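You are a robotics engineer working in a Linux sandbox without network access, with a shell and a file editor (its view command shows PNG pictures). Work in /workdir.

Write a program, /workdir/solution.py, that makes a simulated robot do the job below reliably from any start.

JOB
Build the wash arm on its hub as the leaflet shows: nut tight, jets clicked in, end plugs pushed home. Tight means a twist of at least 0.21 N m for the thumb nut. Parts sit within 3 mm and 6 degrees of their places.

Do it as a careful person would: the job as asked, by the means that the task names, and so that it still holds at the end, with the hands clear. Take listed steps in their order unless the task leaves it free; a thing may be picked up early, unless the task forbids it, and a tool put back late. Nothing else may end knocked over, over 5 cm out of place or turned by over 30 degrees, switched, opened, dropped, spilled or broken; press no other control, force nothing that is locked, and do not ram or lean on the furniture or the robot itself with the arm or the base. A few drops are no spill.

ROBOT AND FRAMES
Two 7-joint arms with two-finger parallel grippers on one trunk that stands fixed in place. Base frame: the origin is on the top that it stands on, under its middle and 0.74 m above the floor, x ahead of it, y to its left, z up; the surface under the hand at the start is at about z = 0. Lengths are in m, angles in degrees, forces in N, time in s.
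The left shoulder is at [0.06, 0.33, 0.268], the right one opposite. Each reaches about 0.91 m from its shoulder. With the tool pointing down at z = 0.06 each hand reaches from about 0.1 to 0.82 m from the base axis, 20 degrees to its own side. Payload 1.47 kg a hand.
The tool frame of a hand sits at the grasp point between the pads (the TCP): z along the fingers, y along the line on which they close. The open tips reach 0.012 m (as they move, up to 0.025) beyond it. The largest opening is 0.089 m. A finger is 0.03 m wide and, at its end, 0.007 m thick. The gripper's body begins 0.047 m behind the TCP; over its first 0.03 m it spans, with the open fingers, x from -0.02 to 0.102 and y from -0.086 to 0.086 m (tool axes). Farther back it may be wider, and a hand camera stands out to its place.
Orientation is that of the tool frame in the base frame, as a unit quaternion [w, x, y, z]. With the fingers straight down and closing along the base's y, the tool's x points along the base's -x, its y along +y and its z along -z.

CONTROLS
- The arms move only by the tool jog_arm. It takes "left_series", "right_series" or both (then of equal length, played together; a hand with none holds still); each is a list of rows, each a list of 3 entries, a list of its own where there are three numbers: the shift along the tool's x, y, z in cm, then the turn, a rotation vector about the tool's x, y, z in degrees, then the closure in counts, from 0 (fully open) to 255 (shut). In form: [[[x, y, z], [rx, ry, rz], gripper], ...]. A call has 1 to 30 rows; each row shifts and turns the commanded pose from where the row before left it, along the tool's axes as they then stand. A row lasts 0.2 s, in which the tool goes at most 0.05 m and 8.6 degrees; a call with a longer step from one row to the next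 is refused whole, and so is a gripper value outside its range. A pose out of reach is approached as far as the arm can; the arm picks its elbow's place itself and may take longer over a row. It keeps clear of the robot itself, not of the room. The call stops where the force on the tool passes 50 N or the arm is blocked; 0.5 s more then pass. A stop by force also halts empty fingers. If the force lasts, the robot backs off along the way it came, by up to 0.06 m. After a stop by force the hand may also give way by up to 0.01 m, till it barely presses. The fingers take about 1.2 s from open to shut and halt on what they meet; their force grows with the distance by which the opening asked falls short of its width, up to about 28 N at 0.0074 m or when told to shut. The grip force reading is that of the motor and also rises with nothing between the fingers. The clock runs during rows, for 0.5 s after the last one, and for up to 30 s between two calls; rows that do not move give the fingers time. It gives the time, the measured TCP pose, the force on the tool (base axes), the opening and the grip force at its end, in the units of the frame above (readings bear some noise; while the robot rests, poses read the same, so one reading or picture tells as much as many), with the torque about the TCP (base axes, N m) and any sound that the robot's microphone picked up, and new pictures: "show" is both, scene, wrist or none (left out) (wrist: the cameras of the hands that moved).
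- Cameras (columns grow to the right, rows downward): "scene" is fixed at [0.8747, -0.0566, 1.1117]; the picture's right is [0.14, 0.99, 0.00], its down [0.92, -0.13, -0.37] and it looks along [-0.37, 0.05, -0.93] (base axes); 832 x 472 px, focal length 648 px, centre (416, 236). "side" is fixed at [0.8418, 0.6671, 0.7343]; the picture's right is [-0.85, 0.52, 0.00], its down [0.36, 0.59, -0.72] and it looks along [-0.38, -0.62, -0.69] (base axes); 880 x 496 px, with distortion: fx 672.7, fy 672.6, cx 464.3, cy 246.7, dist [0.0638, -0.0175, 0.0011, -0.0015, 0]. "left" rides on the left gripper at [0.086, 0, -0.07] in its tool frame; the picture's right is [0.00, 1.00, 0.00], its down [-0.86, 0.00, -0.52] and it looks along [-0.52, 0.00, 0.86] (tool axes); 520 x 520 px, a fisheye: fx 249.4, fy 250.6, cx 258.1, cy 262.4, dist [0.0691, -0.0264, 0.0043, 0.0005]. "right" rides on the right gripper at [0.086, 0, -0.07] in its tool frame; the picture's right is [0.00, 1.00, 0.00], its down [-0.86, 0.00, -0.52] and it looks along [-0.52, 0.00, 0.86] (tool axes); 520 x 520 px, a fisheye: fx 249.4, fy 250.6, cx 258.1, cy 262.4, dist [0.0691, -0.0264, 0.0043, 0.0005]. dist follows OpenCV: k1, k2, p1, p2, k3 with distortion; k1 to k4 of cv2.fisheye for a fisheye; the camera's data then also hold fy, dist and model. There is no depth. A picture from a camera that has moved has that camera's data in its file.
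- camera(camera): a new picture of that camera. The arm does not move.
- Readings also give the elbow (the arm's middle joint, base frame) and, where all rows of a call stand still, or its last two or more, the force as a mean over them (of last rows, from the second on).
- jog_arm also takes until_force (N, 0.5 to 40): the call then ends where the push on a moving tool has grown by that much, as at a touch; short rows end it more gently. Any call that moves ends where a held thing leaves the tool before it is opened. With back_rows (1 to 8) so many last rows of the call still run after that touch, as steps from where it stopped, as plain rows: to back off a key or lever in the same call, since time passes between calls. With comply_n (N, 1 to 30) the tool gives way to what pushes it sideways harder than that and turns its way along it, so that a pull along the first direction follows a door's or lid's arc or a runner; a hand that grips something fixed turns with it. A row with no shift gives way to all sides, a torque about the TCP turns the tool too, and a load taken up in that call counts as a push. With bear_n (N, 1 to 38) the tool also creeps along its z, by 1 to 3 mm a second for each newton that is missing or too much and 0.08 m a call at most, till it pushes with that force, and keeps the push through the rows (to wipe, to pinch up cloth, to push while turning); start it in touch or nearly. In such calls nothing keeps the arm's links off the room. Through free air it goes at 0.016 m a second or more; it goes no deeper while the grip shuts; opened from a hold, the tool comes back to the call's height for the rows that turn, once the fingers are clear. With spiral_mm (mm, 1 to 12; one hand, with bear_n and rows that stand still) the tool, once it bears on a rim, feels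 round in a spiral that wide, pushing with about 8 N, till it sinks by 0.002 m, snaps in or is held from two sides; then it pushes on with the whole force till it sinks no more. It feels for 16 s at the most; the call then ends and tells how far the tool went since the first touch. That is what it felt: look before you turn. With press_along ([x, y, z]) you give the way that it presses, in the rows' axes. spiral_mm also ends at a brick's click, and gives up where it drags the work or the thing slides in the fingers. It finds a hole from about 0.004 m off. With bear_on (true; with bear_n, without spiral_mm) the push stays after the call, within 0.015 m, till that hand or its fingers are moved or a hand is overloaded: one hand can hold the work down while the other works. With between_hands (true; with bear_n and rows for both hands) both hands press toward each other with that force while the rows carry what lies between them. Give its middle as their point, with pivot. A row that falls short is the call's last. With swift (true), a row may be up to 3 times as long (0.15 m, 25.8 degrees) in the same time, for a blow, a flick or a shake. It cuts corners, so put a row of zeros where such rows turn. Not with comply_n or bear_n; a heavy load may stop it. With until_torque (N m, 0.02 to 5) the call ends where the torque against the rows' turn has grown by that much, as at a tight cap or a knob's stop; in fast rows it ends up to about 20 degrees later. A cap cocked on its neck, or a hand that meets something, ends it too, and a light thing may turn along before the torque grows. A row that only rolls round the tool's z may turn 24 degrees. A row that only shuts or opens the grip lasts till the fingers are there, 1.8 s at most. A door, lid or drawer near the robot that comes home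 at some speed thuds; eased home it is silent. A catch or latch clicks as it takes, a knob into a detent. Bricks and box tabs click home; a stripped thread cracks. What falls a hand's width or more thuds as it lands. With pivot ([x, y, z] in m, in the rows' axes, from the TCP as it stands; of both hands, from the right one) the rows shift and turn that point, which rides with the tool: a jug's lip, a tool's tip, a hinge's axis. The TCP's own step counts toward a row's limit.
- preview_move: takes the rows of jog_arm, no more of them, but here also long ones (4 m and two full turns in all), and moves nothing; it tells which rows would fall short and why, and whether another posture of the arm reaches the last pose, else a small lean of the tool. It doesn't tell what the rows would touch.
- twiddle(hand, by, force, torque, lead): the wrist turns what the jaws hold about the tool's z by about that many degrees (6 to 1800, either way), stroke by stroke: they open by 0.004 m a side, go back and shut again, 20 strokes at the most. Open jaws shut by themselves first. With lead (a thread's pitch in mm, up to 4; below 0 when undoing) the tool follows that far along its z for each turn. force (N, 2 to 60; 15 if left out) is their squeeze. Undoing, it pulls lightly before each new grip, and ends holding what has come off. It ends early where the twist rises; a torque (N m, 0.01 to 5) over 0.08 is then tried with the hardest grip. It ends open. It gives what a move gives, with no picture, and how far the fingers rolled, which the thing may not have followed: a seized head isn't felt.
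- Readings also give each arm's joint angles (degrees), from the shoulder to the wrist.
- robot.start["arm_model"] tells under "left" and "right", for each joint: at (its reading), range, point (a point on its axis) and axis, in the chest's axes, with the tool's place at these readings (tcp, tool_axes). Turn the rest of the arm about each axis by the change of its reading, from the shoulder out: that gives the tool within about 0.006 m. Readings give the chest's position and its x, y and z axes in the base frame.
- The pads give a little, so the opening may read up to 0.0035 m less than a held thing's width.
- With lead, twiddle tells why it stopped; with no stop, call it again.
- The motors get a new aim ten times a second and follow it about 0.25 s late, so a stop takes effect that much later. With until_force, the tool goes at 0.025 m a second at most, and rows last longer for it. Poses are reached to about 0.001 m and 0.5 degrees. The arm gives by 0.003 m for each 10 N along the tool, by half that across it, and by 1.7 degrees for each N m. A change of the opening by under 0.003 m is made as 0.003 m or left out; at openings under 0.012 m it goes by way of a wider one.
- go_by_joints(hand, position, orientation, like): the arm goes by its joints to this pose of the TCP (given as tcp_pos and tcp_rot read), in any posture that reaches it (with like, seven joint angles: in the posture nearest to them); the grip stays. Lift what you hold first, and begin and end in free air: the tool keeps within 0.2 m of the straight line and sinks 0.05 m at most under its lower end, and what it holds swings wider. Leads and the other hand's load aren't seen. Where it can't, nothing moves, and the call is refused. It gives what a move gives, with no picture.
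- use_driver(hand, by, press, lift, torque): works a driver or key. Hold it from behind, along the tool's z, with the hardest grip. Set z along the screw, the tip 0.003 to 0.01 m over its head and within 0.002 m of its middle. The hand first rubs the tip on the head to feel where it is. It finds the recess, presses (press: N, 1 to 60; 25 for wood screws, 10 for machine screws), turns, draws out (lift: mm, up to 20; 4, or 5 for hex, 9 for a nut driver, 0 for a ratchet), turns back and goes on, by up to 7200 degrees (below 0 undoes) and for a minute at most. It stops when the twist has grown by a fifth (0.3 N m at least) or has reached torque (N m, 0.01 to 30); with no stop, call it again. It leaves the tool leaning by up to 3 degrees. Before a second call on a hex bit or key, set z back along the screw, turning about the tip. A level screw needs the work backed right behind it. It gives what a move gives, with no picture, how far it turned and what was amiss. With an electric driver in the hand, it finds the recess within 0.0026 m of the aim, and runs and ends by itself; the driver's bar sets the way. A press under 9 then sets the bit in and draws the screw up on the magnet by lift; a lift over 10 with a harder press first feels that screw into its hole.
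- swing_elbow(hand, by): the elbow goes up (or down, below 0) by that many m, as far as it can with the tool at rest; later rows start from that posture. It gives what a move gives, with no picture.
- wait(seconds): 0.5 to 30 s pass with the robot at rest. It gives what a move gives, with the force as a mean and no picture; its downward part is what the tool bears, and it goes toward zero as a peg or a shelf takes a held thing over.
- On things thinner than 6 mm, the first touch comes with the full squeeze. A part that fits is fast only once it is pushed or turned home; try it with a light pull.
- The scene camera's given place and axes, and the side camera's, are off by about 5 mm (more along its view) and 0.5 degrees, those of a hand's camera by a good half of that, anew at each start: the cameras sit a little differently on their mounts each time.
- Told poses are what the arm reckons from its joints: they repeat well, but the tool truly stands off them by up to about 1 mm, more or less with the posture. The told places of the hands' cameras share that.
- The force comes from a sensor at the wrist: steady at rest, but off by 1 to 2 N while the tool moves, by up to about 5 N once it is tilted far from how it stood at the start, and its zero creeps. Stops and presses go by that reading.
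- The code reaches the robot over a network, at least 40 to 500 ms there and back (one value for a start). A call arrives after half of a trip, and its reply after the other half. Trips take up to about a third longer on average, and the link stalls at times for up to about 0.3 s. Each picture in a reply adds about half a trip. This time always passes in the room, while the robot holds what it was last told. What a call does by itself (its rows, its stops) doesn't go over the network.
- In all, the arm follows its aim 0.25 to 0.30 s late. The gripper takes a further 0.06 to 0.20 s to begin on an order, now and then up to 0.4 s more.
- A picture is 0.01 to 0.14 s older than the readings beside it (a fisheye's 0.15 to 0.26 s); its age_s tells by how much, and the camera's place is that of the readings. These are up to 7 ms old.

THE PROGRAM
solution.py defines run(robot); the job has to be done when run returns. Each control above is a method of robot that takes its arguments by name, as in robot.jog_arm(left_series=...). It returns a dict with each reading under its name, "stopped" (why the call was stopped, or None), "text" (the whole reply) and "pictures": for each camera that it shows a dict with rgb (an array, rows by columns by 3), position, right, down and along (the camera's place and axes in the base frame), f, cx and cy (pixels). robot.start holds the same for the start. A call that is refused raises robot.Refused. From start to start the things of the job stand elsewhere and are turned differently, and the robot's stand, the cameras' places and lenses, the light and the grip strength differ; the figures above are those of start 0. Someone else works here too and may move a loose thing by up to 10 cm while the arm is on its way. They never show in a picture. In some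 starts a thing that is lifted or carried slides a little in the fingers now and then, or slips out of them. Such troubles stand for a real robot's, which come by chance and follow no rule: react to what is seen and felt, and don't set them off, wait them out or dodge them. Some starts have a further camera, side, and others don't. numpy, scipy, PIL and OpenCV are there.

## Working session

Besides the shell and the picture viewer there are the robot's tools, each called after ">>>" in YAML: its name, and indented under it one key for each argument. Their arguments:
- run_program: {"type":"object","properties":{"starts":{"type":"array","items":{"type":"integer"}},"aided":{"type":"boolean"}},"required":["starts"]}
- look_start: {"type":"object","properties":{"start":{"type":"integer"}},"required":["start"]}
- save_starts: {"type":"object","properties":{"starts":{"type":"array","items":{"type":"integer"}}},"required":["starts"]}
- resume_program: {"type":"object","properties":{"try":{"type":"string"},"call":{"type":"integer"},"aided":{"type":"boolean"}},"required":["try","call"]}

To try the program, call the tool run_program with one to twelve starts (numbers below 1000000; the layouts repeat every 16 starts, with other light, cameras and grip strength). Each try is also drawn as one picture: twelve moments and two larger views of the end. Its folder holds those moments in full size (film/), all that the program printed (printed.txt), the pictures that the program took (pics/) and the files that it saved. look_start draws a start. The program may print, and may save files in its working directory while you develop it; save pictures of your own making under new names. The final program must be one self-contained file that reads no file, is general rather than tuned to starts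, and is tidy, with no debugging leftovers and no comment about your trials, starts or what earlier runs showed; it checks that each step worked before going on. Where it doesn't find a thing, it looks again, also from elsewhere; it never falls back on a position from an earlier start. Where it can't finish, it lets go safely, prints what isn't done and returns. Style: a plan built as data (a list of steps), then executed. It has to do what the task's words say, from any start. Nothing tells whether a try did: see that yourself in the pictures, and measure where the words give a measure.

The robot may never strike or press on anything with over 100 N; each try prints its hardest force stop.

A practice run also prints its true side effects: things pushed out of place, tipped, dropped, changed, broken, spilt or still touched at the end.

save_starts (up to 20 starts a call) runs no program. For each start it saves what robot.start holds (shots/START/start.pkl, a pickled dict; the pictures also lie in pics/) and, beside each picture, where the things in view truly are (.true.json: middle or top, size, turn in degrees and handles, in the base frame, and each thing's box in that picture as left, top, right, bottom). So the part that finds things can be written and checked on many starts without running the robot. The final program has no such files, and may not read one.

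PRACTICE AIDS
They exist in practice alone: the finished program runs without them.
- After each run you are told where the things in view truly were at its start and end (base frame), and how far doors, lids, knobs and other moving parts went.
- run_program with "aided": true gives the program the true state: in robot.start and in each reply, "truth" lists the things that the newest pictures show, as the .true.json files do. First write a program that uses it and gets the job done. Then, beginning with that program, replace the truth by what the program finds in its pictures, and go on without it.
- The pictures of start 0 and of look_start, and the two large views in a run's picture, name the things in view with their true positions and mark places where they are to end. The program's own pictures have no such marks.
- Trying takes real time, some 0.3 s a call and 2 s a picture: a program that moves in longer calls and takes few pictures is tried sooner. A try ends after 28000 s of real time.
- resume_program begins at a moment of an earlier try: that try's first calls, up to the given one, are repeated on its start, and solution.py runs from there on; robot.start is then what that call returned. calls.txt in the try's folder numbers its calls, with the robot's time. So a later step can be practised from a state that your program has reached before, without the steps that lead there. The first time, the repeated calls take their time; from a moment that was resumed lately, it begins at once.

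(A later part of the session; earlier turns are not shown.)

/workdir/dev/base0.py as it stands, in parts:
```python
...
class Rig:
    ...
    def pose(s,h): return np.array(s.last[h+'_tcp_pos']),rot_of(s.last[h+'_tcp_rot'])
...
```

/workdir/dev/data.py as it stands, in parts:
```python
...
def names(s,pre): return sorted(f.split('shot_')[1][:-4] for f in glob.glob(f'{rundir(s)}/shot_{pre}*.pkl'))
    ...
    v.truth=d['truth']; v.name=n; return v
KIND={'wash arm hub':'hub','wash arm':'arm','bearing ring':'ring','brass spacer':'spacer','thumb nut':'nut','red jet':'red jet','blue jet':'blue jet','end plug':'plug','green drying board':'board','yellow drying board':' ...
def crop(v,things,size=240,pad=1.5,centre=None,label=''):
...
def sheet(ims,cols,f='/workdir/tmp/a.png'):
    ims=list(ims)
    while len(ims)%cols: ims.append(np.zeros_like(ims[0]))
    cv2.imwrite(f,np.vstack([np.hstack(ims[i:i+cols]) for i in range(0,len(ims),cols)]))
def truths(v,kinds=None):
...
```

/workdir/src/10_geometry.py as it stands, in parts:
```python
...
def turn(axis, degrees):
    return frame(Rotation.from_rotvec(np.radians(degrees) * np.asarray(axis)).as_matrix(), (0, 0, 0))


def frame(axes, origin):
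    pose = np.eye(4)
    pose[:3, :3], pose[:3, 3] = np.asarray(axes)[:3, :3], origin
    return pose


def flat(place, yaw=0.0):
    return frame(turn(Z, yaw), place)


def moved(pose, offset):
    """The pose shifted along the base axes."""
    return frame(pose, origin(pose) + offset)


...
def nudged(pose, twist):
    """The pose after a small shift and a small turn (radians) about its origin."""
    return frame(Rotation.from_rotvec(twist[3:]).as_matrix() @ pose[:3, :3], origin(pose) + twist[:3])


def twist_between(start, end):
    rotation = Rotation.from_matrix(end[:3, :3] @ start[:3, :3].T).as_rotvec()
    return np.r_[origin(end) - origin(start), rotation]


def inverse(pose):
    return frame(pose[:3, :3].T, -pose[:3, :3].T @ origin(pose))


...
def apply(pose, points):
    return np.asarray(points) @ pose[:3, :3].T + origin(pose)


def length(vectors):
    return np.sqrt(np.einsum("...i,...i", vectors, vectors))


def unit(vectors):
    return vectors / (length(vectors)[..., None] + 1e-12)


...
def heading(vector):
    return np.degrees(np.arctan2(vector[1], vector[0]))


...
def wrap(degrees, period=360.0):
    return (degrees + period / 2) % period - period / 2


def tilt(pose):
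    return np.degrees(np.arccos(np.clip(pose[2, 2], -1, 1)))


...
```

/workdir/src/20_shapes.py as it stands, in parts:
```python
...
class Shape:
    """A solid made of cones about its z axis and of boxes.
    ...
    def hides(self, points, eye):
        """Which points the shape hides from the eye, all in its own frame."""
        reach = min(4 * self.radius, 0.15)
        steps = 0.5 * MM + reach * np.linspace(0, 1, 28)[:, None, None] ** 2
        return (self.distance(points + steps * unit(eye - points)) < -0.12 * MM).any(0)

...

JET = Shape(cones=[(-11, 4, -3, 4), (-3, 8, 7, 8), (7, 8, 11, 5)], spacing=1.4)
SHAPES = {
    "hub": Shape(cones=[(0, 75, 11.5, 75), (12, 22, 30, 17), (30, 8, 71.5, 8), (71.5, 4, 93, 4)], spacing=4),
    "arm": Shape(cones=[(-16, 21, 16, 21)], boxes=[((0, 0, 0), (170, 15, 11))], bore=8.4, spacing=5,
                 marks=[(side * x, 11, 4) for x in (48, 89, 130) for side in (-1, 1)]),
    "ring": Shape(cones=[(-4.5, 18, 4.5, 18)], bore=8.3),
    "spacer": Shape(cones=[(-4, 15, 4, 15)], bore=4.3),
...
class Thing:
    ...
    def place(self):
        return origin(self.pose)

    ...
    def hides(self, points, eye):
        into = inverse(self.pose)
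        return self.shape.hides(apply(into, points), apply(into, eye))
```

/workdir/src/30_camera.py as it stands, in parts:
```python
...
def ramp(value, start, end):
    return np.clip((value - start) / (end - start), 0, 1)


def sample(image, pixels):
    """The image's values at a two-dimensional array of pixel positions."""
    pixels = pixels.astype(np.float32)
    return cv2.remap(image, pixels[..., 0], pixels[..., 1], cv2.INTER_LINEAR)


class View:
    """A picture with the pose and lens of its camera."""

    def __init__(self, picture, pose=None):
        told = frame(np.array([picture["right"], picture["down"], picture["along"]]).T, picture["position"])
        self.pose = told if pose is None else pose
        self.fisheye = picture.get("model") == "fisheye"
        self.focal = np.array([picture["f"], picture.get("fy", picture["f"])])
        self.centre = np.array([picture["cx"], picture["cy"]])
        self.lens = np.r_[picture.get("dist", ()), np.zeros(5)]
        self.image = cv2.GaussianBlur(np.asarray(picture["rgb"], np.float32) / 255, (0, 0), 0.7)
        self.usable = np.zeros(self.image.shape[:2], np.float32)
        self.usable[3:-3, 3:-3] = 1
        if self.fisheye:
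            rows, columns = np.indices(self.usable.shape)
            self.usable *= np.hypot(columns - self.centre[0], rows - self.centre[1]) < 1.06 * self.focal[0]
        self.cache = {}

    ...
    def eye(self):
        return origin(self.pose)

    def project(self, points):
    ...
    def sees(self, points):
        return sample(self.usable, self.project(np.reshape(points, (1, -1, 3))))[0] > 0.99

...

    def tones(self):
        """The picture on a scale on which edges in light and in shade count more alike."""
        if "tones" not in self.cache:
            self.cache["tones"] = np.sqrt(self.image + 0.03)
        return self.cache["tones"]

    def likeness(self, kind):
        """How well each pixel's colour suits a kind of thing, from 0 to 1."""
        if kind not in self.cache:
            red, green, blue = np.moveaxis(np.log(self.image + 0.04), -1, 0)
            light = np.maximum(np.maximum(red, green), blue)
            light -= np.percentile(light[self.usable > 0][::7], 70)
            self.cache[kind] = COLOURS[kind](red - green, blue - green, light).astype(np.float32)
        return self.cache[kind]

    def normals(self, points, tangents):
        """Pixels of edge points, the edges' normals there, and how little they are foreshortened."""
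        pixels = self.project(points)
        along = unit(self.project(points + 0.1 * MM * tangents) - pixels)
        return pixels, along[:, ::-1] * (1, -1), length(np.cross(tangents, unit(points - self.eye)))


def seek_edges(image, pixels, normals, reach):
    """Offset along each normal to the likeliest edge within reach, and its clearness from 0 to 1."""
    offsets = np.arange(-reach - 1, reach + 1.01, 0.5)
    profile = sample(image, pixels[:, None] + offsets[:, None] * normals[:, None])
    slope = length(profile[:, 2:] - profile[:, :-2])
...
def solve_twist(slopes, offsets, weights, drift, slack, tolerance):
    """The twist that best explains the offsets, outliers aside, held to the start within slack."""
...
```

View /workdir/tmp/a.png

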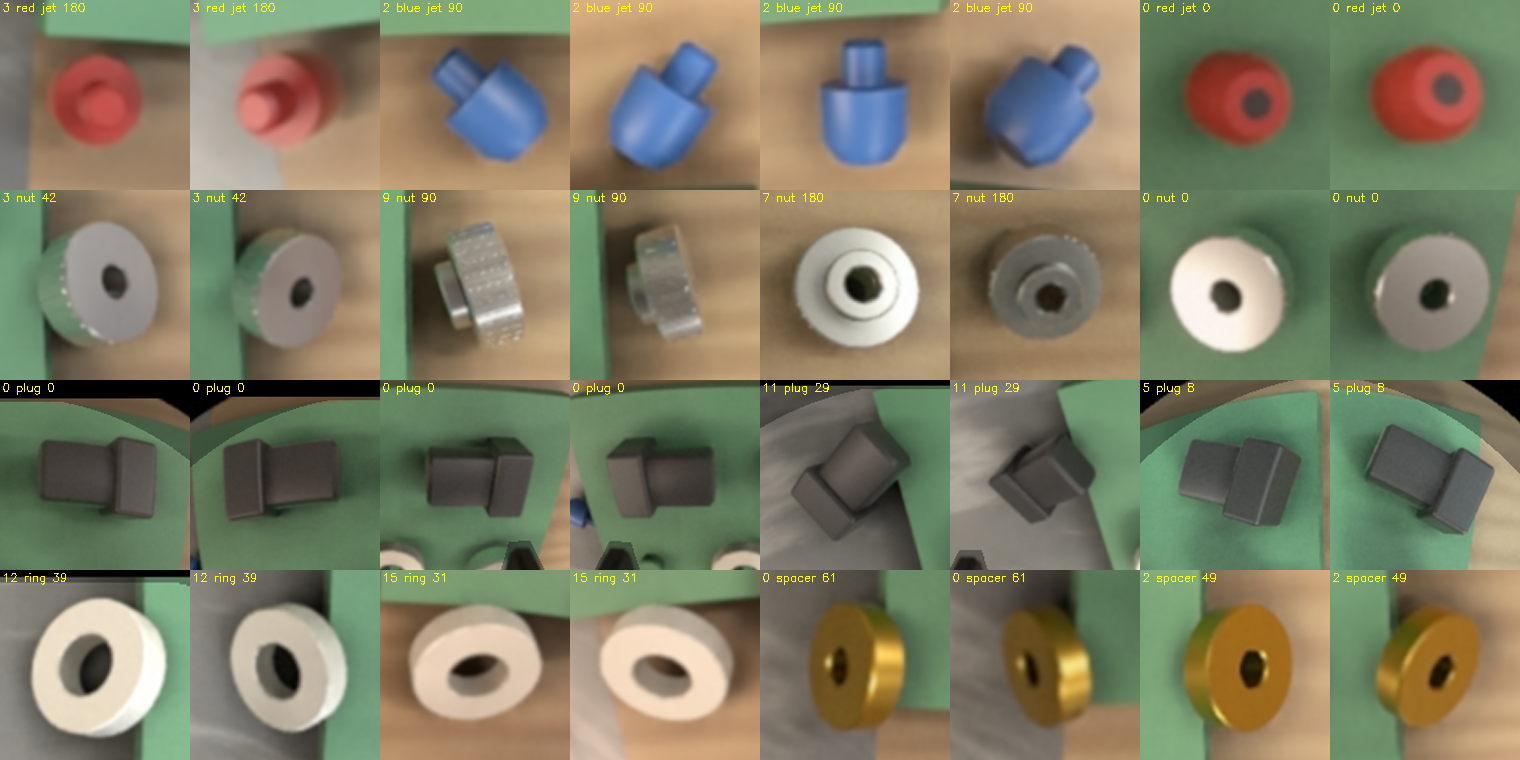

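```bash
cd /workdir && python3 - <<'E'
s=open('src/30_camera.py').read()
old=s[s.index('    def tones(self):'):s.index('    def normals(self')]
new='''    def likeness(self, kind):
        """How well each pixel's colour suits a kind of thing, from 0 to 1."""
        if kind not in self.likenesses:
            tones = np.log(self.image + 0.04)
            chroma = tones[..., ::2] - tones[..., 1:2]
            light = tones.max(-1)
            lit, cast = chroma[light > -1.5][::7], np.array(USUAL_CAST)
            for _ in range(4):
                cast = np.vstack([cast, lit[length(lit - cast) < 0.09]]).mean(0)
            chroma -= cast
            light -= np.percentile(light[self.usable > 0][::7], 70)
            suits = COLOURS[kind](chroma[..., 0], chroma[..., 1], ramp(length(chroma), 0.2, 0.09), light)
            self.likenesses[kind] = suits.astype(np.float32)
        return self.likenesses[kind]

    def tones(self, kind):
        """The picture with its shade brightened, and the likeness to a kind as a fourth layer."""
        return np.dstack([np.sqrt(self.image + 0.03), 0.15 * self.likeness(kind)])

'''
s=s.replace(old,new).replace('self.cache = {}','self.likenesses = {}')
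s=s.replace('''class View:''','''# Each rule takes how red and how blue a pixel is beside green, how grey it is, and how light.
USUAL_CAST = (0.04, -0.09)
COLOURS = {
    "red jet": lambda red, blue, grey, light: ramp(red + 0.5 * blue, 0.2, 0.5),
    "blue jet": lambda red, blue, grey, light: ramp(blue - 0.4 * red, 0.15, 0.45),
    "board": lambda red, blue, grey, light: ramp(-red, 0.08, 0.25) * ramp(blue, 0.1, 0),
    "plug": lambda red, blue, grey, light: grey * ramp(light, -0.1, -0.6),
    **dict.fromkeys(("spacer", "rest"), lambda red, blue, grey, light: ramp(-blue, 0.35, 0.6) * ramp(red, -0.35, -0.15)),
    **dict.fromkeys(("ring", "tray", "leaflet"), lambda red, blue, grey, light: grey * ramp(light, -0.25, 0.15)),
    **dict.fromkeys(("nut", "hub", "arm"), lambda red, blue, grey, light: grey),
}


class View:''')
open('src/30_camera.py','w').write(s)
s=open('src/20_shapes.py').read()
s=s.replace("JET = Shape(cones=[(-11, 4, -3, 4), (-3, 8, 7, 8), (7, 8, 11, 5)], spacing=1.4)","JET = Shape(cones=[(-11, 4, -3, 4), (-3, 8, 6, 8), (6, 8, 11, 5.3)], marks=[(0, 11, 2.6)], spacing=1.4)")
s=s.rstrip()+'''

    def at(self, pose):
        return Thing(self.kind, pose, self.score, self.shape)

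    def edges(self, eye):
        points, tangents = self.shape.edges(apply(inverse(self.pose), eye))
        return apply(self.pose, points), tangents @ self.pose[:3, :3].T


'''
open('src/20_shapes.py','w').write(s)
E
cat > src/40_finding.py <<'E'
# ---------------------------------------------------------------- finding things

class Chart:
    """What a view shows round a point, laid out on the level plane through that point."""

    def __init__(self, view, kind, centre, half_size, cell):
        self.eye, self.cell = view.eye, cell
        count = int(half_size / cell)
        self.corner = centre - count * cell * (X + Y)
        rows, columns = np.indices((2 * count + 1,) * 2)[..., None] * cell
        pixels = view.project(self.corner + columns * X + rows * Y)
        self.usable = sample(view.usable, pixels)
        down, right = np.gradient(sample(view.tones(kind), pixels), axis=(0, 1))
        moments = np.dstack([(right ** 2 - down ** 2).sum(-1), 2 * (right * down).sum(-1)])
        direction = cv2.GaussianBlur(moments / (length(moments)[..., None] + 0.022 ** 2), (0, 0), 0.8)
        likeness = sample(view.likeness(kind), pixels) - 0.5
        self.layers = (np.dstack([direction, likeness]) * self.usable[..., None]).astype(np.float32)

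    def cells(self, points):
        rays = points - self.eye
        on_plane = self.eye + rays * (self.corner[2] - self.eye[2]) / rays[..., 2:]
        return (on_plane - self.corner)[..., :2] / self.cell

    def template(self, thing):
        """Weights for the layers that favour the thing's edges and colour, and their first cell."""
        hulls = [self.cells(apply(thing.pose, hull)) for hull in thing.shape.hulls]
        first = np.floor(np.vstack(hulls).min(0)) - 5
        body = np.zeros(np.ceil(np.vstack(hulls).max(0) + 6 - first).astype(int)[::-1], np.float32)
        for hull in hulls:
            cv2.fillConvexPoly(body, cv2.convexHull(np.round(16 * (hull - first)).astype(np.int32)), 1, shift=4)
        halo = cv2.dilate(body, np.ones((7, 7))) - body
        body = cv2.blur(body, (3, 3)) ** 2 * body
        points, tangents = thing.edges(self.eye)
        cells = self.cells(points)
        right, down = unit(self.cells(points + 0.1 * MM * tangents) - cells).T
        direction = np.zeros(body.shape + (2,))
        np.add.at(direction, tuple(np.round(cells - first).astype(int).T[::-1]),
                  np.c_[down ** 2 - right ** 2, -2 * right * down] / len(cells))
        return np.dstack([direction, 0.6 * (body / body.sum() - halo / halo.sum())]).astype(np.float32), first

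    def match(self, thing, offsets):
        """How well the thing suits the picture when it is shifted by each of the offsets."""
        weights, first = self.template(thing)
        rows, columns = weights.shape[:2]
        padded = cv2.copyMakeBorder(self.layers, rows // 2, rows // 2, columns // 2, columns // 2, cv2.BORDER_CONSTANT)
        scores = cv2.matchTemplate(padded, weights, cv2.TM_CCORR)
        places = first + (columns // 2, rows // 2) + self.cells(thing.place + offsets) - self.cells(thing.place)
        return sample(scores, places[None])[0]


def grid(half_size, step):
    line = np.arange(-int(half_size / step), int(half_size / step) + 1) * step
    return np.array([(x, y, 0) for x in line for y in line])


def ground(points, supports, inset=0.0):
    """The height of the table, or of a board on it, under each point."""
    height = np.zeros(np.shape(points)[:-1])
    for support in supports:
        centre, half = support.shape.boxes[0]
        within = (np.abs(apply(inverse(support.pose), points) - centre)[..., :2] < half[:2] - inset).all(-1)
        height = np.maximum(height, within * (centre[2] + half[2]))
    return height


def settled(thing, offsets, supports):
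    """The level offsets, each with the rise or fall that brings the thing to rest there."""
    if thing.kind not in SMALL_PARTS:
        return offsets
    points = apply(thing.pose, thing.shape.points[::3]) + offsets[:, None]
    floor = ground(points, supports, inset=2.5 * MM)
    rise = (floor - points[..., 2]).max(1)
    if thing.shape is JET and tilt(thing.pose) < 1:
        rise -= JET_STEM * (floor.min(1) > 0)
    return offsets + rise[:, None] * Z


def fit(thing, views, slack, blockers=(), reaches=(4, 3, 2, 1.5)):
    """The thing moved, within slack, until its edges lie on those in the views."""
    start, images = thing.pose, [view.tones(thing.kind) for view in views]
    for reach in reaches:
        slopes, offsets, weights, shares = [], [], [], []
        for view, image in zip(views, images):
            points, tangents = thing.edges(view.eye)
            shown = view.sees(points)
            for blocker in blockers:
                shown &= ~blocker.hides(points + 1.5 * MM * Z, view.eye)
            if shown.sum() < 5:
                continue
            points, tangents = points[shown], tangents[shown]
            pixels, normals, share = view.normals(points, tangents)
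            offset, clearness = seek_edges(image, pixels, normals, reach)
            pull = np.stack([((view.project(points + 1e-5 * axis) - pixels) * normals).sum(-1) / 1e-5 for axis in (X, Y, Z)], -1)
            slopes.append(np.c_[pull, np.cross(points - thing.place, pull)])
            offsets.append(offset)
            weights.append(clearness * share)
            shares.append(share)
        if not slopes:
            return Thing(thing.kind, start, 0.0, thing.shape)
        slopes, offsets, weights, shares = map(np.concatenate, (slopes, offsets, weights, shares))
        twist = solve_twist(slopes, offsets, weights, twist_between(start, thing.pose), slack, reach / 1.5)
        thing = thing.at(nudged(thing.pose, twist))
    thing.score = weights @ np.exp(-(offsets - slopes @ twist) ** 2) / shares.sum()
    return thing


# Tilts at which each kind may lie, the step in which its heading is tried, and after how many
# degrees it looks the same.
SMALL_PARTS = ("ring", "spacer", "nut", "red jet", "blue jet", "plug")
JET_STEM = 8 * MM


def attitudes(kind):
    """The ways in which a thing of this kind may be turned where it lies."""
    def round_about(first, step, period=360):
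        return [turn(Z, yaw) @ first for yaw in np.arange(0, period, step)]

    if kind == "plug":
        return ([pose for pitch in (-30, 0, 30) for pose in round_about(turn(Y, pitch), 15)]
                + round_about(turn(X, 90), 15) + round_about(turn(Y, 90), 15, 180))
    if kind in SMALL_PARTS:
        tilts = {"ring": (15, 35, 60, 85), "spacer": (15, 35, 60, 85), "nut": (18, 42, 65, 90, 120, 150)}.get(kind, (65, 90))
        upright = [np.eye(4)] if kind in ("ring", "spacer") else [np.eye(4), turn(Y, 180)]
        return upright + [pose for angle in tilts for pose in round_about(turn(Y, angle), 20 if 40 < angle < 140 else 36)]
    return [np.eye(4)] if kind == "hub" else round_about(np.eye(4), 2, 180)


def search(kind, near, spread, views, supports=()):
    """The best match for a thing of this kind within a square round a point."""
    shape = SHAPES[kind]
    small = kind in SMALL_PARTS
    views = [view for view in views if view.sees(near + grid(spread, spread)).any() and unit(view.eye - near)[2] > 0.4]
    if not views:
        return Thing(kind, flat(near))
    cell = max(0.7 * MM if small else 2 * MM, 0.9 * min(length(view.eye - near) / view.focal[0] for view in views))
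    charts = [Chart(view, kind, near, spread + 1.3 * shape.radius + 0.01, cell) for view in views]
    offsets = grid(spread, 1.5 * cell)
    guesses = []
    for attitude in attitudes(kind):
        guess = Thing(kind, frame(attitude, near))
        shifts = settled(guess, offsets, supports)
        scores = np.mean([chart.match(guess, shifts) for chart in charts], axis=0)
        guesses.append(Thing(kind, moved(guess.pose, shifts[scores.argmax()]), scores.max()))
    guesses.sort(key=lambda guess: -guess.score)
    slack = [3 * MM, 3 * MM, 0.6 * MM] + [0.2] * 3 if small else [5 * MM, 5 * MM, 0.01 * MM, 1e-5, 1e-5, 0.05]
    fits = [fit(guess, views, slack, supports) for guess in guesses[:6 if small else 1]]
    for found in fits:
        found.edge = found.score
        found.coarse = np.mean([chart.match(found, np.zeros((1, 3)))[0] for chart in charts])
        found.score += found.coarse
    return max(fits, key=lambda found: found.score)


E
cat > dev/t_search.py <<'E'
exec(open('/workdir/dev/data.py').read())
kinds=sys.argv[1].split(','); starts=eval(sys.argv[2]); ims=[]
rng=np.random.default_rng(1)
for s in starts:
    V=[view(s,n) for n in names(s,'r')]
    allT={}
    for v in V[-6:]+V[:-6]:
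        for t in truths(v):
            if not any(u.kind==t.kind and length(u.place-t.place)<.004 for u in allT.values()): allT[len(allT)]=t
    T=list(allT.values()); board=[t for t in T if t.kind=='board'][:1]
    for t in T:
        if t.kind not in kinds: continue
        ok=[v for v in V if v.sees(t.place+grid(.016,.016)).all() and any(length(u.place-t.place)<.003 for u in truths(v,[t.kind])) and not board[0].hides(t.place[None]-[0,0,.004],v.eye)[0]|False or 0]
        ok=[v for v in ok if unit(v.eye-t.place)[2]>0.6]
        if t.tilt==0 and 'jet' in t.kind: ok=[v for v in V if v.sees(t.place+grid(.016,.016)).all() and unit(v.eye-t.place)[2]>0.6]
        ok.sort(key=lambda v:length(v.eye-t.place)); ok=ok[:3]
        if not ok: print(s,t.kind,'no views'); continue
        t0=time.time(); f=search(t.kind,t.place+rng.uniform(-.005,.005,3),0.01,ok,board)
        e=(f.place-t.place)/MM; tl=tilt(f.pose)
        flag='  <<<<' if length(e)>1.8 or min(abs(tl-t.tilt),abs(180-tl-t.tilt) if t.kind in('ring','spacer','plug') else 999)>6 else ''
        ex=f'yaw {wrap(heading(f.pose[:3,0])-t.yaw):.1f}' if t.kind=='plug' else ''
        print(s,t.kind,len(ok),'err',e,f'tilt {tl:.0f}/{t.tilt} edge {f.edge:.2f} coarse {f.coarse:.2f} {time.time()-t0:.1f}s',ex,flag)
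        if flag or t.tilt or len(kinds)==1: ims.append(crop(ok[0],[f],size=190,label=f'{s} {t.kind} {t.tilt}'+flag))
sheet(ims[:40],8)
E
python3 dev/t_search.py nut 'range(16)'
```

```text
0 nut 2 err [ 0.43 -0.23 -1.13] tilt 0/0 edge 0.66 coarse 1.23 1.0s  
1 nut 2 err [ 1.44  0.46 -0.86] tilt 1/0 edge 0.68 coarse 1.22 1.0s  
2 nut 3 err [ 1.14  1.51 -1.85] tilt 0/0 edge 0.59 coarse 1.13 1.5s    <<<<
3 nut 3 err [ 0.45 -0.77 -0.77] tilt 41/42 edge 0.64 coarse 0.94 1.5s  
4 nut 2 err [ 0.73 -0.03 -0.94] tilt 1/0 edge 0.64 coarse 1.22 1.0s  
5 nut 2 err [ 0.85 -0.54 -0.99] tilt 0/0 edge 0.68 coarse 1.21 1.0s  
6 nut 3 err [-0.21 -1.85  0.68] tilt 39/41 edge 0.58 coarse 0.86 1.4s    <<<<
7 nut 3 err [ 0.41  0.29 -0.11] tilt 179/180 edge 0.58 coarse 1.01 1.4s  
8 nut 2 err [ 0.93 -0.7   0.29] tilt 36/38 edge 0.71 coarse 1.04 1.0s  
9 nut 3 err [ 0.48 -0.51 -0.36] tilt 90/90 edge 0.51 coarse 0.89 1.4s  
10 nut 2 err [ 0.93 -0.23 -1.4 ] tilt 1/0 edge 0.67 coarse 1.19 0.9s  
11 nut 3 err [ 0.33  0.05 -0.68] tilt 0/0 edge 0.71 coarse 1.23 1.4s  
12 nut 2 err [ 0.72 -0.48 -0.94] tilt 0/0 edge 0.71 coarse 1.21 1.0s  
13 nut 2 err [ 0.12  0.04 -0.7 ] tilt 0/0 edge 0.67 coarse 1.24 1.0s  
14 nut 3 err [-0.18 -1.52  0.22] tilt 91/90 edge 0.59 coarse 0.78 1.4s  
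15 nut 2 err [ 0.45 -0.62 -0.35] tilt 38/40 edge 0.55 coarse 0.85 1.0s  
```

View /workdir/tmp/a.png

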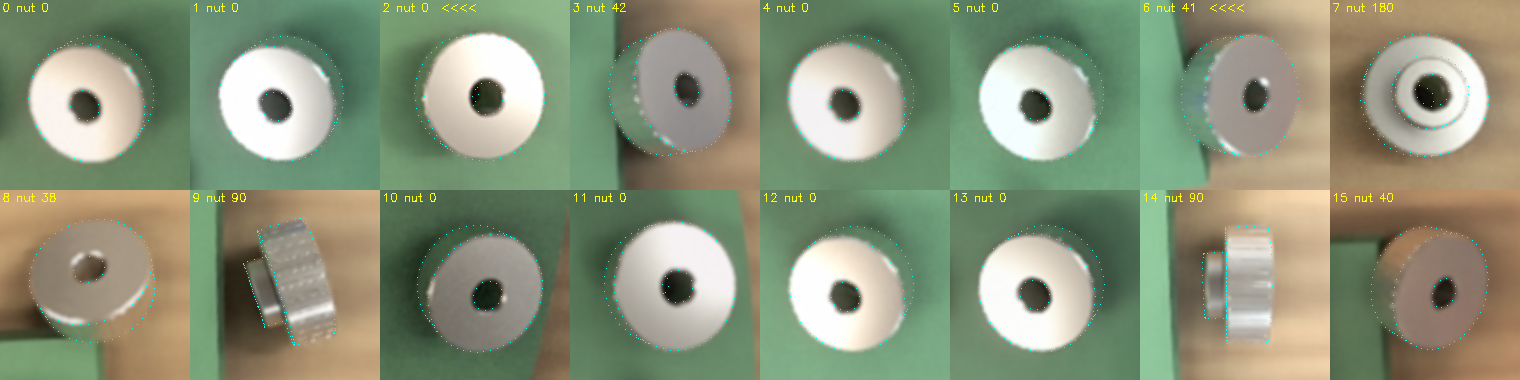

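```bash
cd /workdir && export OMP_NUM_THREADS=1 OPENBLAS_NUM_THREADS=1; (python3 dev/t_search.py 'ring,spacer,plug' 'range(16)' > tmp/o1.txt; cp tmp/a.png tmp/b.png) & sleep 20; python3 dev/t_search.py 'red jet,blue jet' 'range(16)' > tmp/o2.txt; wait; grep -c . tmp/o1.txt tmp/o2.txt; grep -E '<<<|no views' tmp/o1.txt tmp/o2.txt | cut -d: -f2; grep plug tmp/o1.txt | head -12; tail -8 tmp/o2.txt
```

```text
tmp/o1.txt:64
tmp/o2.txt:97
1 plug 3 err [ 2.06 -0.22 -0.66] tilt 3/0 edge 0.38 coarse 0.87 2.1s yaw 0.6   <<<<
2 ring 3 err [ 1.24  1.49 -1.17] tilt 1/0 edge 0.76 coarse 1.27 0.9s    <<<<
2 plug 3 err [ 1.83  2.1  -0.54] tilt 3/0 edge 0.38 coarse 0.87 2.1s yaw -0.8   <<<<
3 plug 3 err [-1.64 -0.69 -1.06] tilt 6/0 edge 0.35 coarse 0.78 2.2s yaw 0.0   <<<<
4 plug 2 err [ 1.71  0.97 -0.21] tilt 3/0 edge 0.31 coarse 0.79 1.5s yaw -0.1   <<<<
5 plug 3 err [ 1.63 -2.23  0.33] tilt 6/8 edge 0.37 coarse 0.86 2.3s yaw 3.2   <<<<
6 plug 2 err [ 0.77 -0.5  -1.89] tilt 5/0 edge 0.48 coarse 1.01 1.6s yaw -2.4   <<<<
8 plug 3 err [ 1.76 -1.76 -0.33] tilt 4/0 edge 0.38 coarse 0.86 2.2s yaw 2.0   <<<<
10 plug 3 err [ 0.45 -1.36 -1.18] tilt 2/0 edge 0.41 coarse 0.92 2.3s yaw 1.1   <<<<
14 plug 3 err [-0.73 -0.28 -1.73] tilt 3/0 edge 0.43 coarse 0.92 2.4s yaw -1.2   <<<<
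15 plug 2 err [ 1.25  0.83 -1.16] tilt 3/0 edge 0.36 coarse 0.81 1.7s yaw 2.1   <<<<
1 red jet 3 err [1.82 1.17 0.7 ] tilt 86/90 edge 0.47 coarse 0.84 0.7s    <<<<
1 red jet 2 err [1.74 0.32 0.7 ] tilt 1/0 edge 0.59 coarse 1.31 0.4s    <<<<
2 blue jet 3 err [ 1.16  1.97 -0.01] tilt 88/90 edge 0.66 coarse 0.99 0.7s    <<<<
2 red jet 3 err [ 1.15  1.57 -0.64] tilt 90/90 edge 0.64 coarse 1.01 0.7s    <<<<
2 blue jet 3 err [0.87 1.86 0.14] tilt 87/90 edge 0.63 coarse 1.04 0.7s    <<<<
2 blue jet 3 err [ 1.07  1.56 -0.05] tilt 2/0 edge 0.49 coarse 1.27 0.6s    <<<<
2 red jet 2 err [ 1.09  1.67 -0.33] tilt 88/90 edge 0.64 coarse 0.98 0.4s    <<<<
4 blue jet 2 err [-3.21 -0.22  3.07] tilt 175/90 edge 0.44 coarse 1.08 0.5s    <<<<
6 blue jet 3 err [ 0.87 -1.59  0.85] tilt 2/0 edge 0.45 coarse 1.19 0.7s    <<<<
6 red jet 3 err [-0.04 -1.27  1.55] tilt 3/0 edge 0.52 coarse 1.19 0.7s    <<<<
0 plug 3 err [-0.31  0.75 -0.19] tilt 4/0 edge 0.37 coarse 0.87 2.2s yaw -0.2 
0 plug 3 err [-0.53 -1.14 -0.55] tilt 3/0 edge 0.36 coarse 0.86 2.2s yaw -0.7 
1 plug 3 err [ 0.32  1.04 -0.75] tilt 1/0 edge 0.42 coarse 0.91 2.1s yaw 0.4 
1 plug 3 err [ 2.06 -0.22 -0.66] tilt 3/0 edge 0.38 coarse 0.87 2.1s yaw 0.6   <<<<
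2 plug 3 err [ 1.83  2.1  -0.54] tilt 3/0 edge 0.38 coarse 0.87 2.1s yaw -0.8   <<<<
2 plug 3 err [ 0.88 -0.08 -0.27] tilt 2/0 edge 0.42 coarse 0.83 2.1s yaw 0.3 
3 plug 3 err [ 1.    0.7  -0.28] tilt 3/0 edge 0.38 coarse 0.87 2.2s yaw -0.9 
3 plug 3 err [-1.64 -0.69 -1.06] tilt 6/0 edge 0.35 coarse 0.78 2.2s yaw 0.0   <<<<
4 plug 2 err [ 1.71  0.97 -0.21] tilt 3/0 edge 0.31 coarse 0.79 1.5s yaw -0.1   <<<<
4 plug 2 err [-1.29 -0.65 -0.6 ] tilt 2/0 edge 0.28 coarse 0.82 1.5s yaw -2.5 
5 plug 3 err [ 0.54  0.41 -1.26] tilt 2/0 edge 0.41 coarse 0.72 2.3s yaw -2.2 
5 plug 3 err [ 1.63 -2.23  0.33] tilt 6/8 edge 0.37 coarse 0.86 2.3s yaw 3.2   <<<<
14 blue jet 3 err [ 0.16 -0.14  0.34] tilt 2/0 edge 0.53 coarse 1.27 0.7s  
14 red jet 2 err [-0.09 -0.17  0.16] tilt 1/0 edge 0.58 coarse 1.32 0.5s  
15 blue jet 3 err [ 0.19 -0.17  0.2 ] tilt 89/90 edge 0.54 coarse 0.96 0.8s  
15 blue jet 3 err [0.64 0.01 0.13] tilt 86/90 edge 0.58 coarse 1.01 0.7s  
15 red jet 3 err [ 0.62  0.13 -0.4 ] tilt 1/0 edge 0.46 coarse 1.29 0.8s  
15 blue jet 2 err [0.49 0.13 0.64] tilt 3/0 edge 0.51 coarse 1.27 0.5s  
15 blue jet 3 err [0.53 0.52 0.35] tilt 4/0 edge 0.50 coarse 1.27 0.7s  
15 red jet 3 err [ 1.23  0.47 -0.18] tilt 88/90 edge 0.49 coarse 0.92 0.7s  
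```

View /workdir/tmp/a.png

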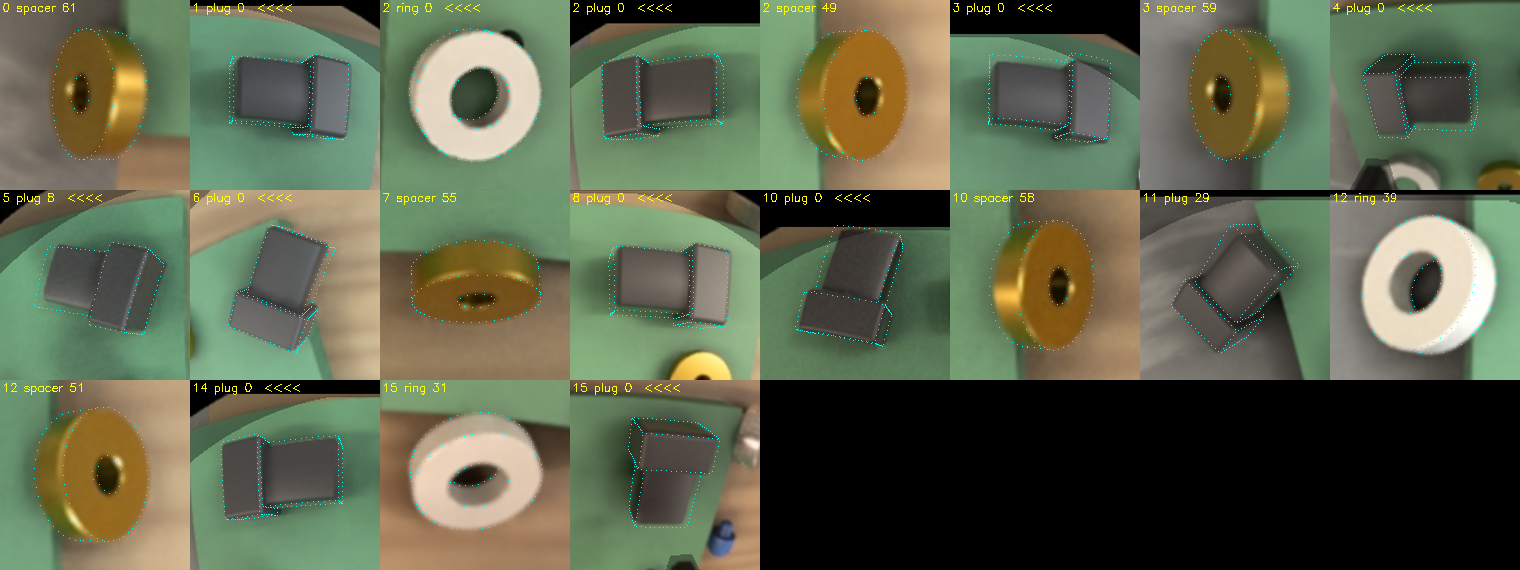

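View /workdir/tmp/b.png

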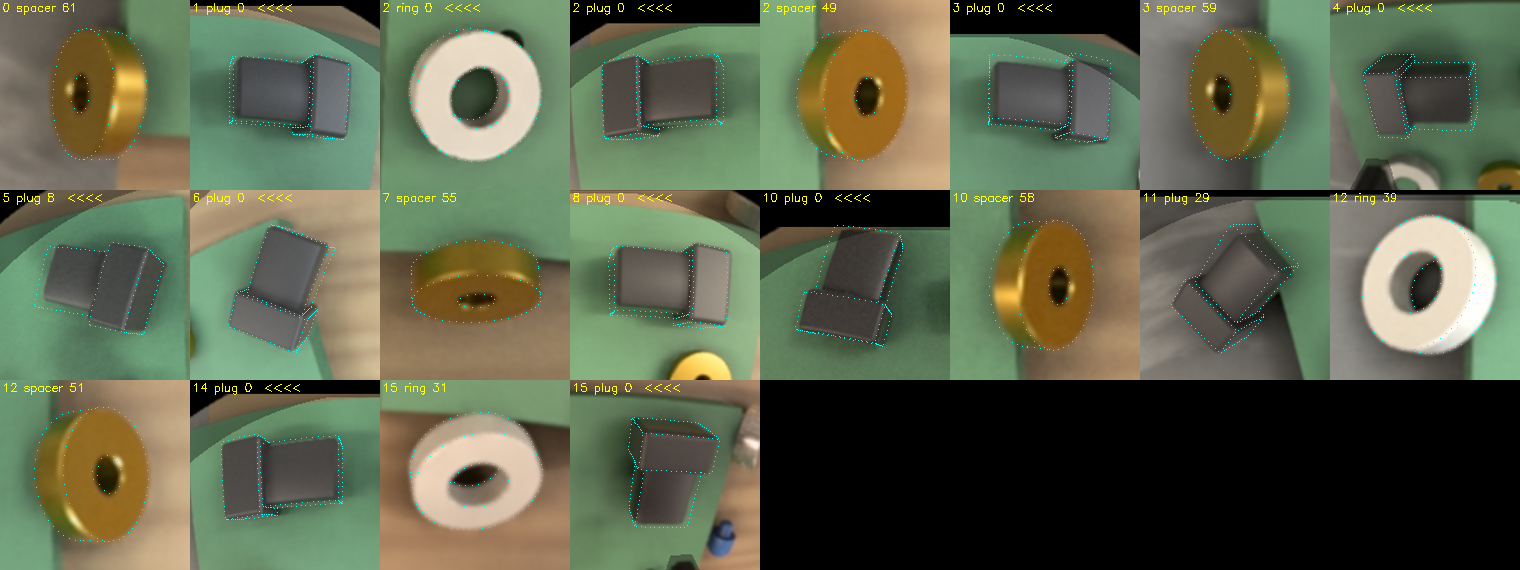

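```bash
cd /workdir && export OMP_NUM_THREADS=1 OPENBLAS_NUM_THREADS=1
cat > dev/t_dims.py <<'E'
exec(open('/workdir/dev/data.py').read())
# silhouette of plug: signed offsets of each model edge
cases=[]
for s in [0,1,3,7,8,9,12,13,6,11,15]:
    V=[view(s,n) for n in names(s,'r')]
    T=[t for t in truths(view(s,'sv0'),['plug'])]; board=truths(view(s,'sv0'),['board'])
    for t in T:
        ok=[v for v in V if v.sees(t.place+grid(.018,.018)).all() and unit(v.eye-t.place)[2]>0.55]
        ok.sort(key=lambda v:length(v.eye-t.place)); ok=ok[:3]
        if len(ok)<2: continue
        f=search('plug',t.place,0.004,ok,board)
        for v in ok:
            if not hasattr(v,'tt'):
                v.tt=v.tones('plug'); v.tones=(lambda v:lambda k:v.tt)(v)
        cases.append((f,ok,t))
def shape(p): return Shape(boxes=[(((p[0]+p[1])/2,0,0),((p[1]-p[0])/2,p[2],p[3])),(((p[0]+p[4])/2,0,0),((p[0]-p[4])/2,p[5],p[6]))])
def cost(p,ret=False):
    sh=shape(p); F=[fit(Thing('plug',f.pose,0,sh),ok,[3*MM,3*MM,.6*MM,.2,.2,.2],reaches=(3,2,1.5)) for f,ok,t in cases]
    return F if ret else np.mean([f.score for f in F])
p=np.array([7,20.5,14.5,10.5,-20.5,11.5,7.5]); c=cost(p); print(len(cases),c)
for step in (.5,.5,.25):
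    for i in range(7):
        for sg in(-1,1):
            while 1:
                q=p.copy(); q[i]+=sg*step; d=cost(q)
                if d<=c: break
                p,c=q,d
    print(p,c,flush=True)
F=cost(p,True)
print(np.array([np.r_[t.pose[:3,:3].T@(f.place-t.place)/MM,tilt(f.pose),wrap(heading(f.pose[:3,0])-t.yaw)] for f,(_,ok,t) in zip(F,cases)]))
sheet([crop(v,[f],size=250,pad=1.2) for f,(_,ok,t) in list(zip(F,cases))[::2] for v in ok[::2]][:18],6)
E
timeout 570 python3 dev/t_dims.py
```

```text
22 0.47431736241573685
[  6.   20.5  14.   11.  -20.5  10.5   7. ] 0.5573601926978363
[  6.   20.5  14.   11.  -20.5  11.    6.5] 0.5645773515919786
[  5.75  20.5   14.25  10.25 -20.75  10.75   6.25] 0.598332817368736
[[ 0.02  0.47 -0.61  0.23  0.04]
 [-0.4  -0.38 -0.5   0.84  0.22]
 [-0.53  1.06 -0.25  0.79 -1.16]
 [ 0.72 -1.1  -0.95  3.15 -0.98]
 [ 0.04  0.11  0.    0.84 -0.23]
 [-0.35 -0.05 -0.01  0.64  0.22]
 [-0.13  0.25 -0.23  1.11 -0.42]
 [-0.17 -0.32 -0.51  0.52 -0.15]
 [ 0.36  0.27 -0.01  0.95 -0.32]
 [-0.64 -0.41 -0.53  1.17 -0.22]
 [ 0.24  0.46 -0.02  1.08 -0.47]
 [-0.42 -0.69  0.35  1.55 -0.08]
 [ 0.21  0.72 -0.53  1.9  -0.17]
 [-0.45 -0.63 -0.34  1.48  0.03]
 [-0.13 -0.06  0.06  1.32 -0.22]
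 [ 0.05 -0.02 -0.12  1.43 -0.23]
 [ 0.86 -0.33  0.63  1.9  -0.22]
 [ 1.22  0.19 -1.17  1.26 -2.68]
 [ 1.49  0.76 -0.45 27.54 -1.28]
 [-0.59  1.01  0.52  2.42 -0.31]
 [-0.06  0.12 -0.19  0.75 -0.21]
 [-0.11  0.28 -0.62  1.76  0.48]]
```

View /workdir/tmp/a.png

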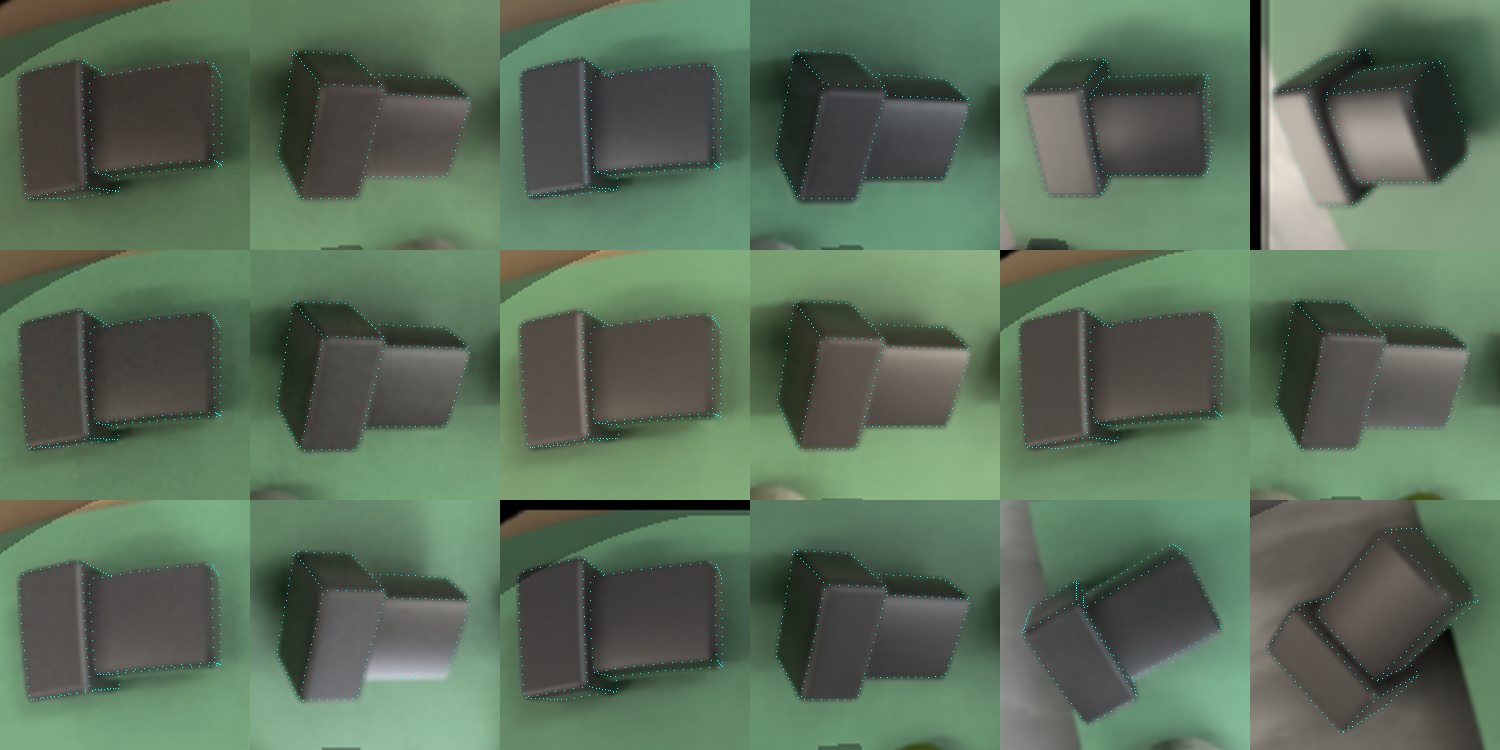

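```bash
cd /workdir && export OMP_NUM_THREADS=1 OPENBLAS_NUM_THREADS=1; sed -i 's/"plug": Shape(boxes=.*/"plug": Shape(boxes=[((13.25, 0, 0), (7.25, 14.25, 10.5)), ((-7.4, 0, 0), (13.4, 10.75, 6.25))]),/' src/20_shapes.py
python3 - <<'E'
exec(open('/workdir/dev/data.py').read())
s=4; V=[view(s,n) for n in names(s,'r')]; ims=[]
board=truths(view(s,'sv0'),['board'])
for t in truths(view(s,'sv0'),['blue jet'])+truths(view(s,'sv1'),['blue jet']):
    if t.tilt<60: continue
    ok=[v for v in V if v.sees(t.place+grid(.016,.016)).all() and not board[0].hides(t.place[None]-[0,0,.004],v.eye)[0] and unit(v.eye-t.place)[2]>0.6]
    ok.sort(key=lambda v:length(v.eye-t.place)); ok=ok[:3]
    f=search(t.kind,t.place,.01,ok,board); print(t.place,len(ok),(f.place-t.place)/MM,tilt(f.pose),f.edge,f.coarse)
    if len(ok)==2: ims+=[crop(v,[f],pad=2) for v in ok]
ims=ims[:4]
for s in (2,3,8,13):
    ims+=[cv2.resize(start(s)['pictures']['scene']['rgb'][...,::-1],(720,408))]
cv2.imwrite('tmp/a.png',np.vstack([np.hstack(ims[:-4]+[np.zeros((240,1440-240*(len(ims)-4),3),np.uint8)]),np.hstack(ims[-4:-2]),np.hstack(ims[-2:])]))
for s in range(20):
    st=start(s); p=st['pictures']['scene']; print(s,np.round(p['position'],2),round(p['f']),'side' in st['pictures'],st['left_tcp_pos'],st['right_tcp_pos'])
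E
```

```text
[0.53 0.42 0.01] 2 [-3.19 -0.24  3.06] 175.18838499091865 0.4305037479034708 1.0692843
[0.53 0.42 0.01] 2 [-3.19 -0.24  3.06] 175.18838499091865 0.4305037479034708 1.0692843
0 [ 0.87 -0.06  1.11] 648 True [0.3571, 0.2941, 0.3759] [0.3875, -0.0552, 0.2937]
1 [ 0.92 -0.16  1.11] 648 True [0.3951, 0.2975, 0.3641] [0.3851, -0.0696, 0.3379]
2 [1.18 0.87 0.81] 648 True [0.398, 0.3567, 0.2971] [0.3866, -0.0636, 0.2864]
3 [ 0.75 -0.53  1.12] 648 True [0.3869, -0.0607, 0.3255] [0.3819, -0.4319, 0.3085]
4 [0.79 0.01 1.09] 621 True [0.3515, 0.3946, 0.3441] [0.4626, 0.023, 0.3402]
5 [ 0.84 -0.12  1.13] 648 True [0.4533, 0.4525, 0.3012] [0.4614, -0.0393, 0.346]
6 [0.8  0.08 1.11] 604 True [0.4337, 0.3295, 0.357] [0.5498, -0.3305, 0.3565]
7 [0.71 0.04 1.15] 648 True [0.3652, 0.3897, 0.3221] [0.5495, -0.33, 0.3224]
8 [ 0.64 -0.05  1.17] 648 True [0.3559, 0.2956, 0.3803] [0.3906, -0.0302, 0.3255]
9 [ 0.85 -0.05  1.1 ] 648 True [0.4341, 0.3301, 0.2722] [0.4582, -0.0614, 0.2723]
10 [ 0.67 -0.6   1.12] 648 True [0.3849, -0.0745, 0.3368] [0.3685, -0.381, 0.3567]
11 [ 0.68 -0.59  1.15] 648 True [0.4909, -0.0288, 0.3116] [0.3842, -0.4565, 0.338]
12 [ 0.89 -0.03  1.14] 648 True [0.4047, 0.4564, 0.3136] [0.4617, 0.0201, 0.2929]
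13 [ 0.58 -0.53  1.17] 648 True [0.3174, -0.0444, 0.3777] [0.3666, -0.5166, 0.3801]
14 [ 0.83 -0.14  1.06] 566 True [0.4134, 0.3413, 0.3487] [0.3869, -0.062, 0.3239]
15 [ 0.81 -0.58  1.05] 648 True [0.3881, -0.0541, 0.3202] [0.3841, -0.5126, 0.2858]
16 [ 0.73 -0.04  1.14] 648 True [0.4544, 0.4165, 0.2772] [0.4632, -0.0057, 0.3385]
17 [0.83 0.17 1.11] 546 True [0.4211, 0.3854, 0.3627] [0.3827, -0.0831, 0.3718]
18 [1.2  0.62 1.06] 648 True [0.4391, 0.2784, 0.272] [0.5269, -0.0861, 0.3594]
19 [ 0.78 -0.57  1.12] 648 True [0.3861, -0.0675, 0.3572] [0.3936, -0.4409, 0.3246]
```

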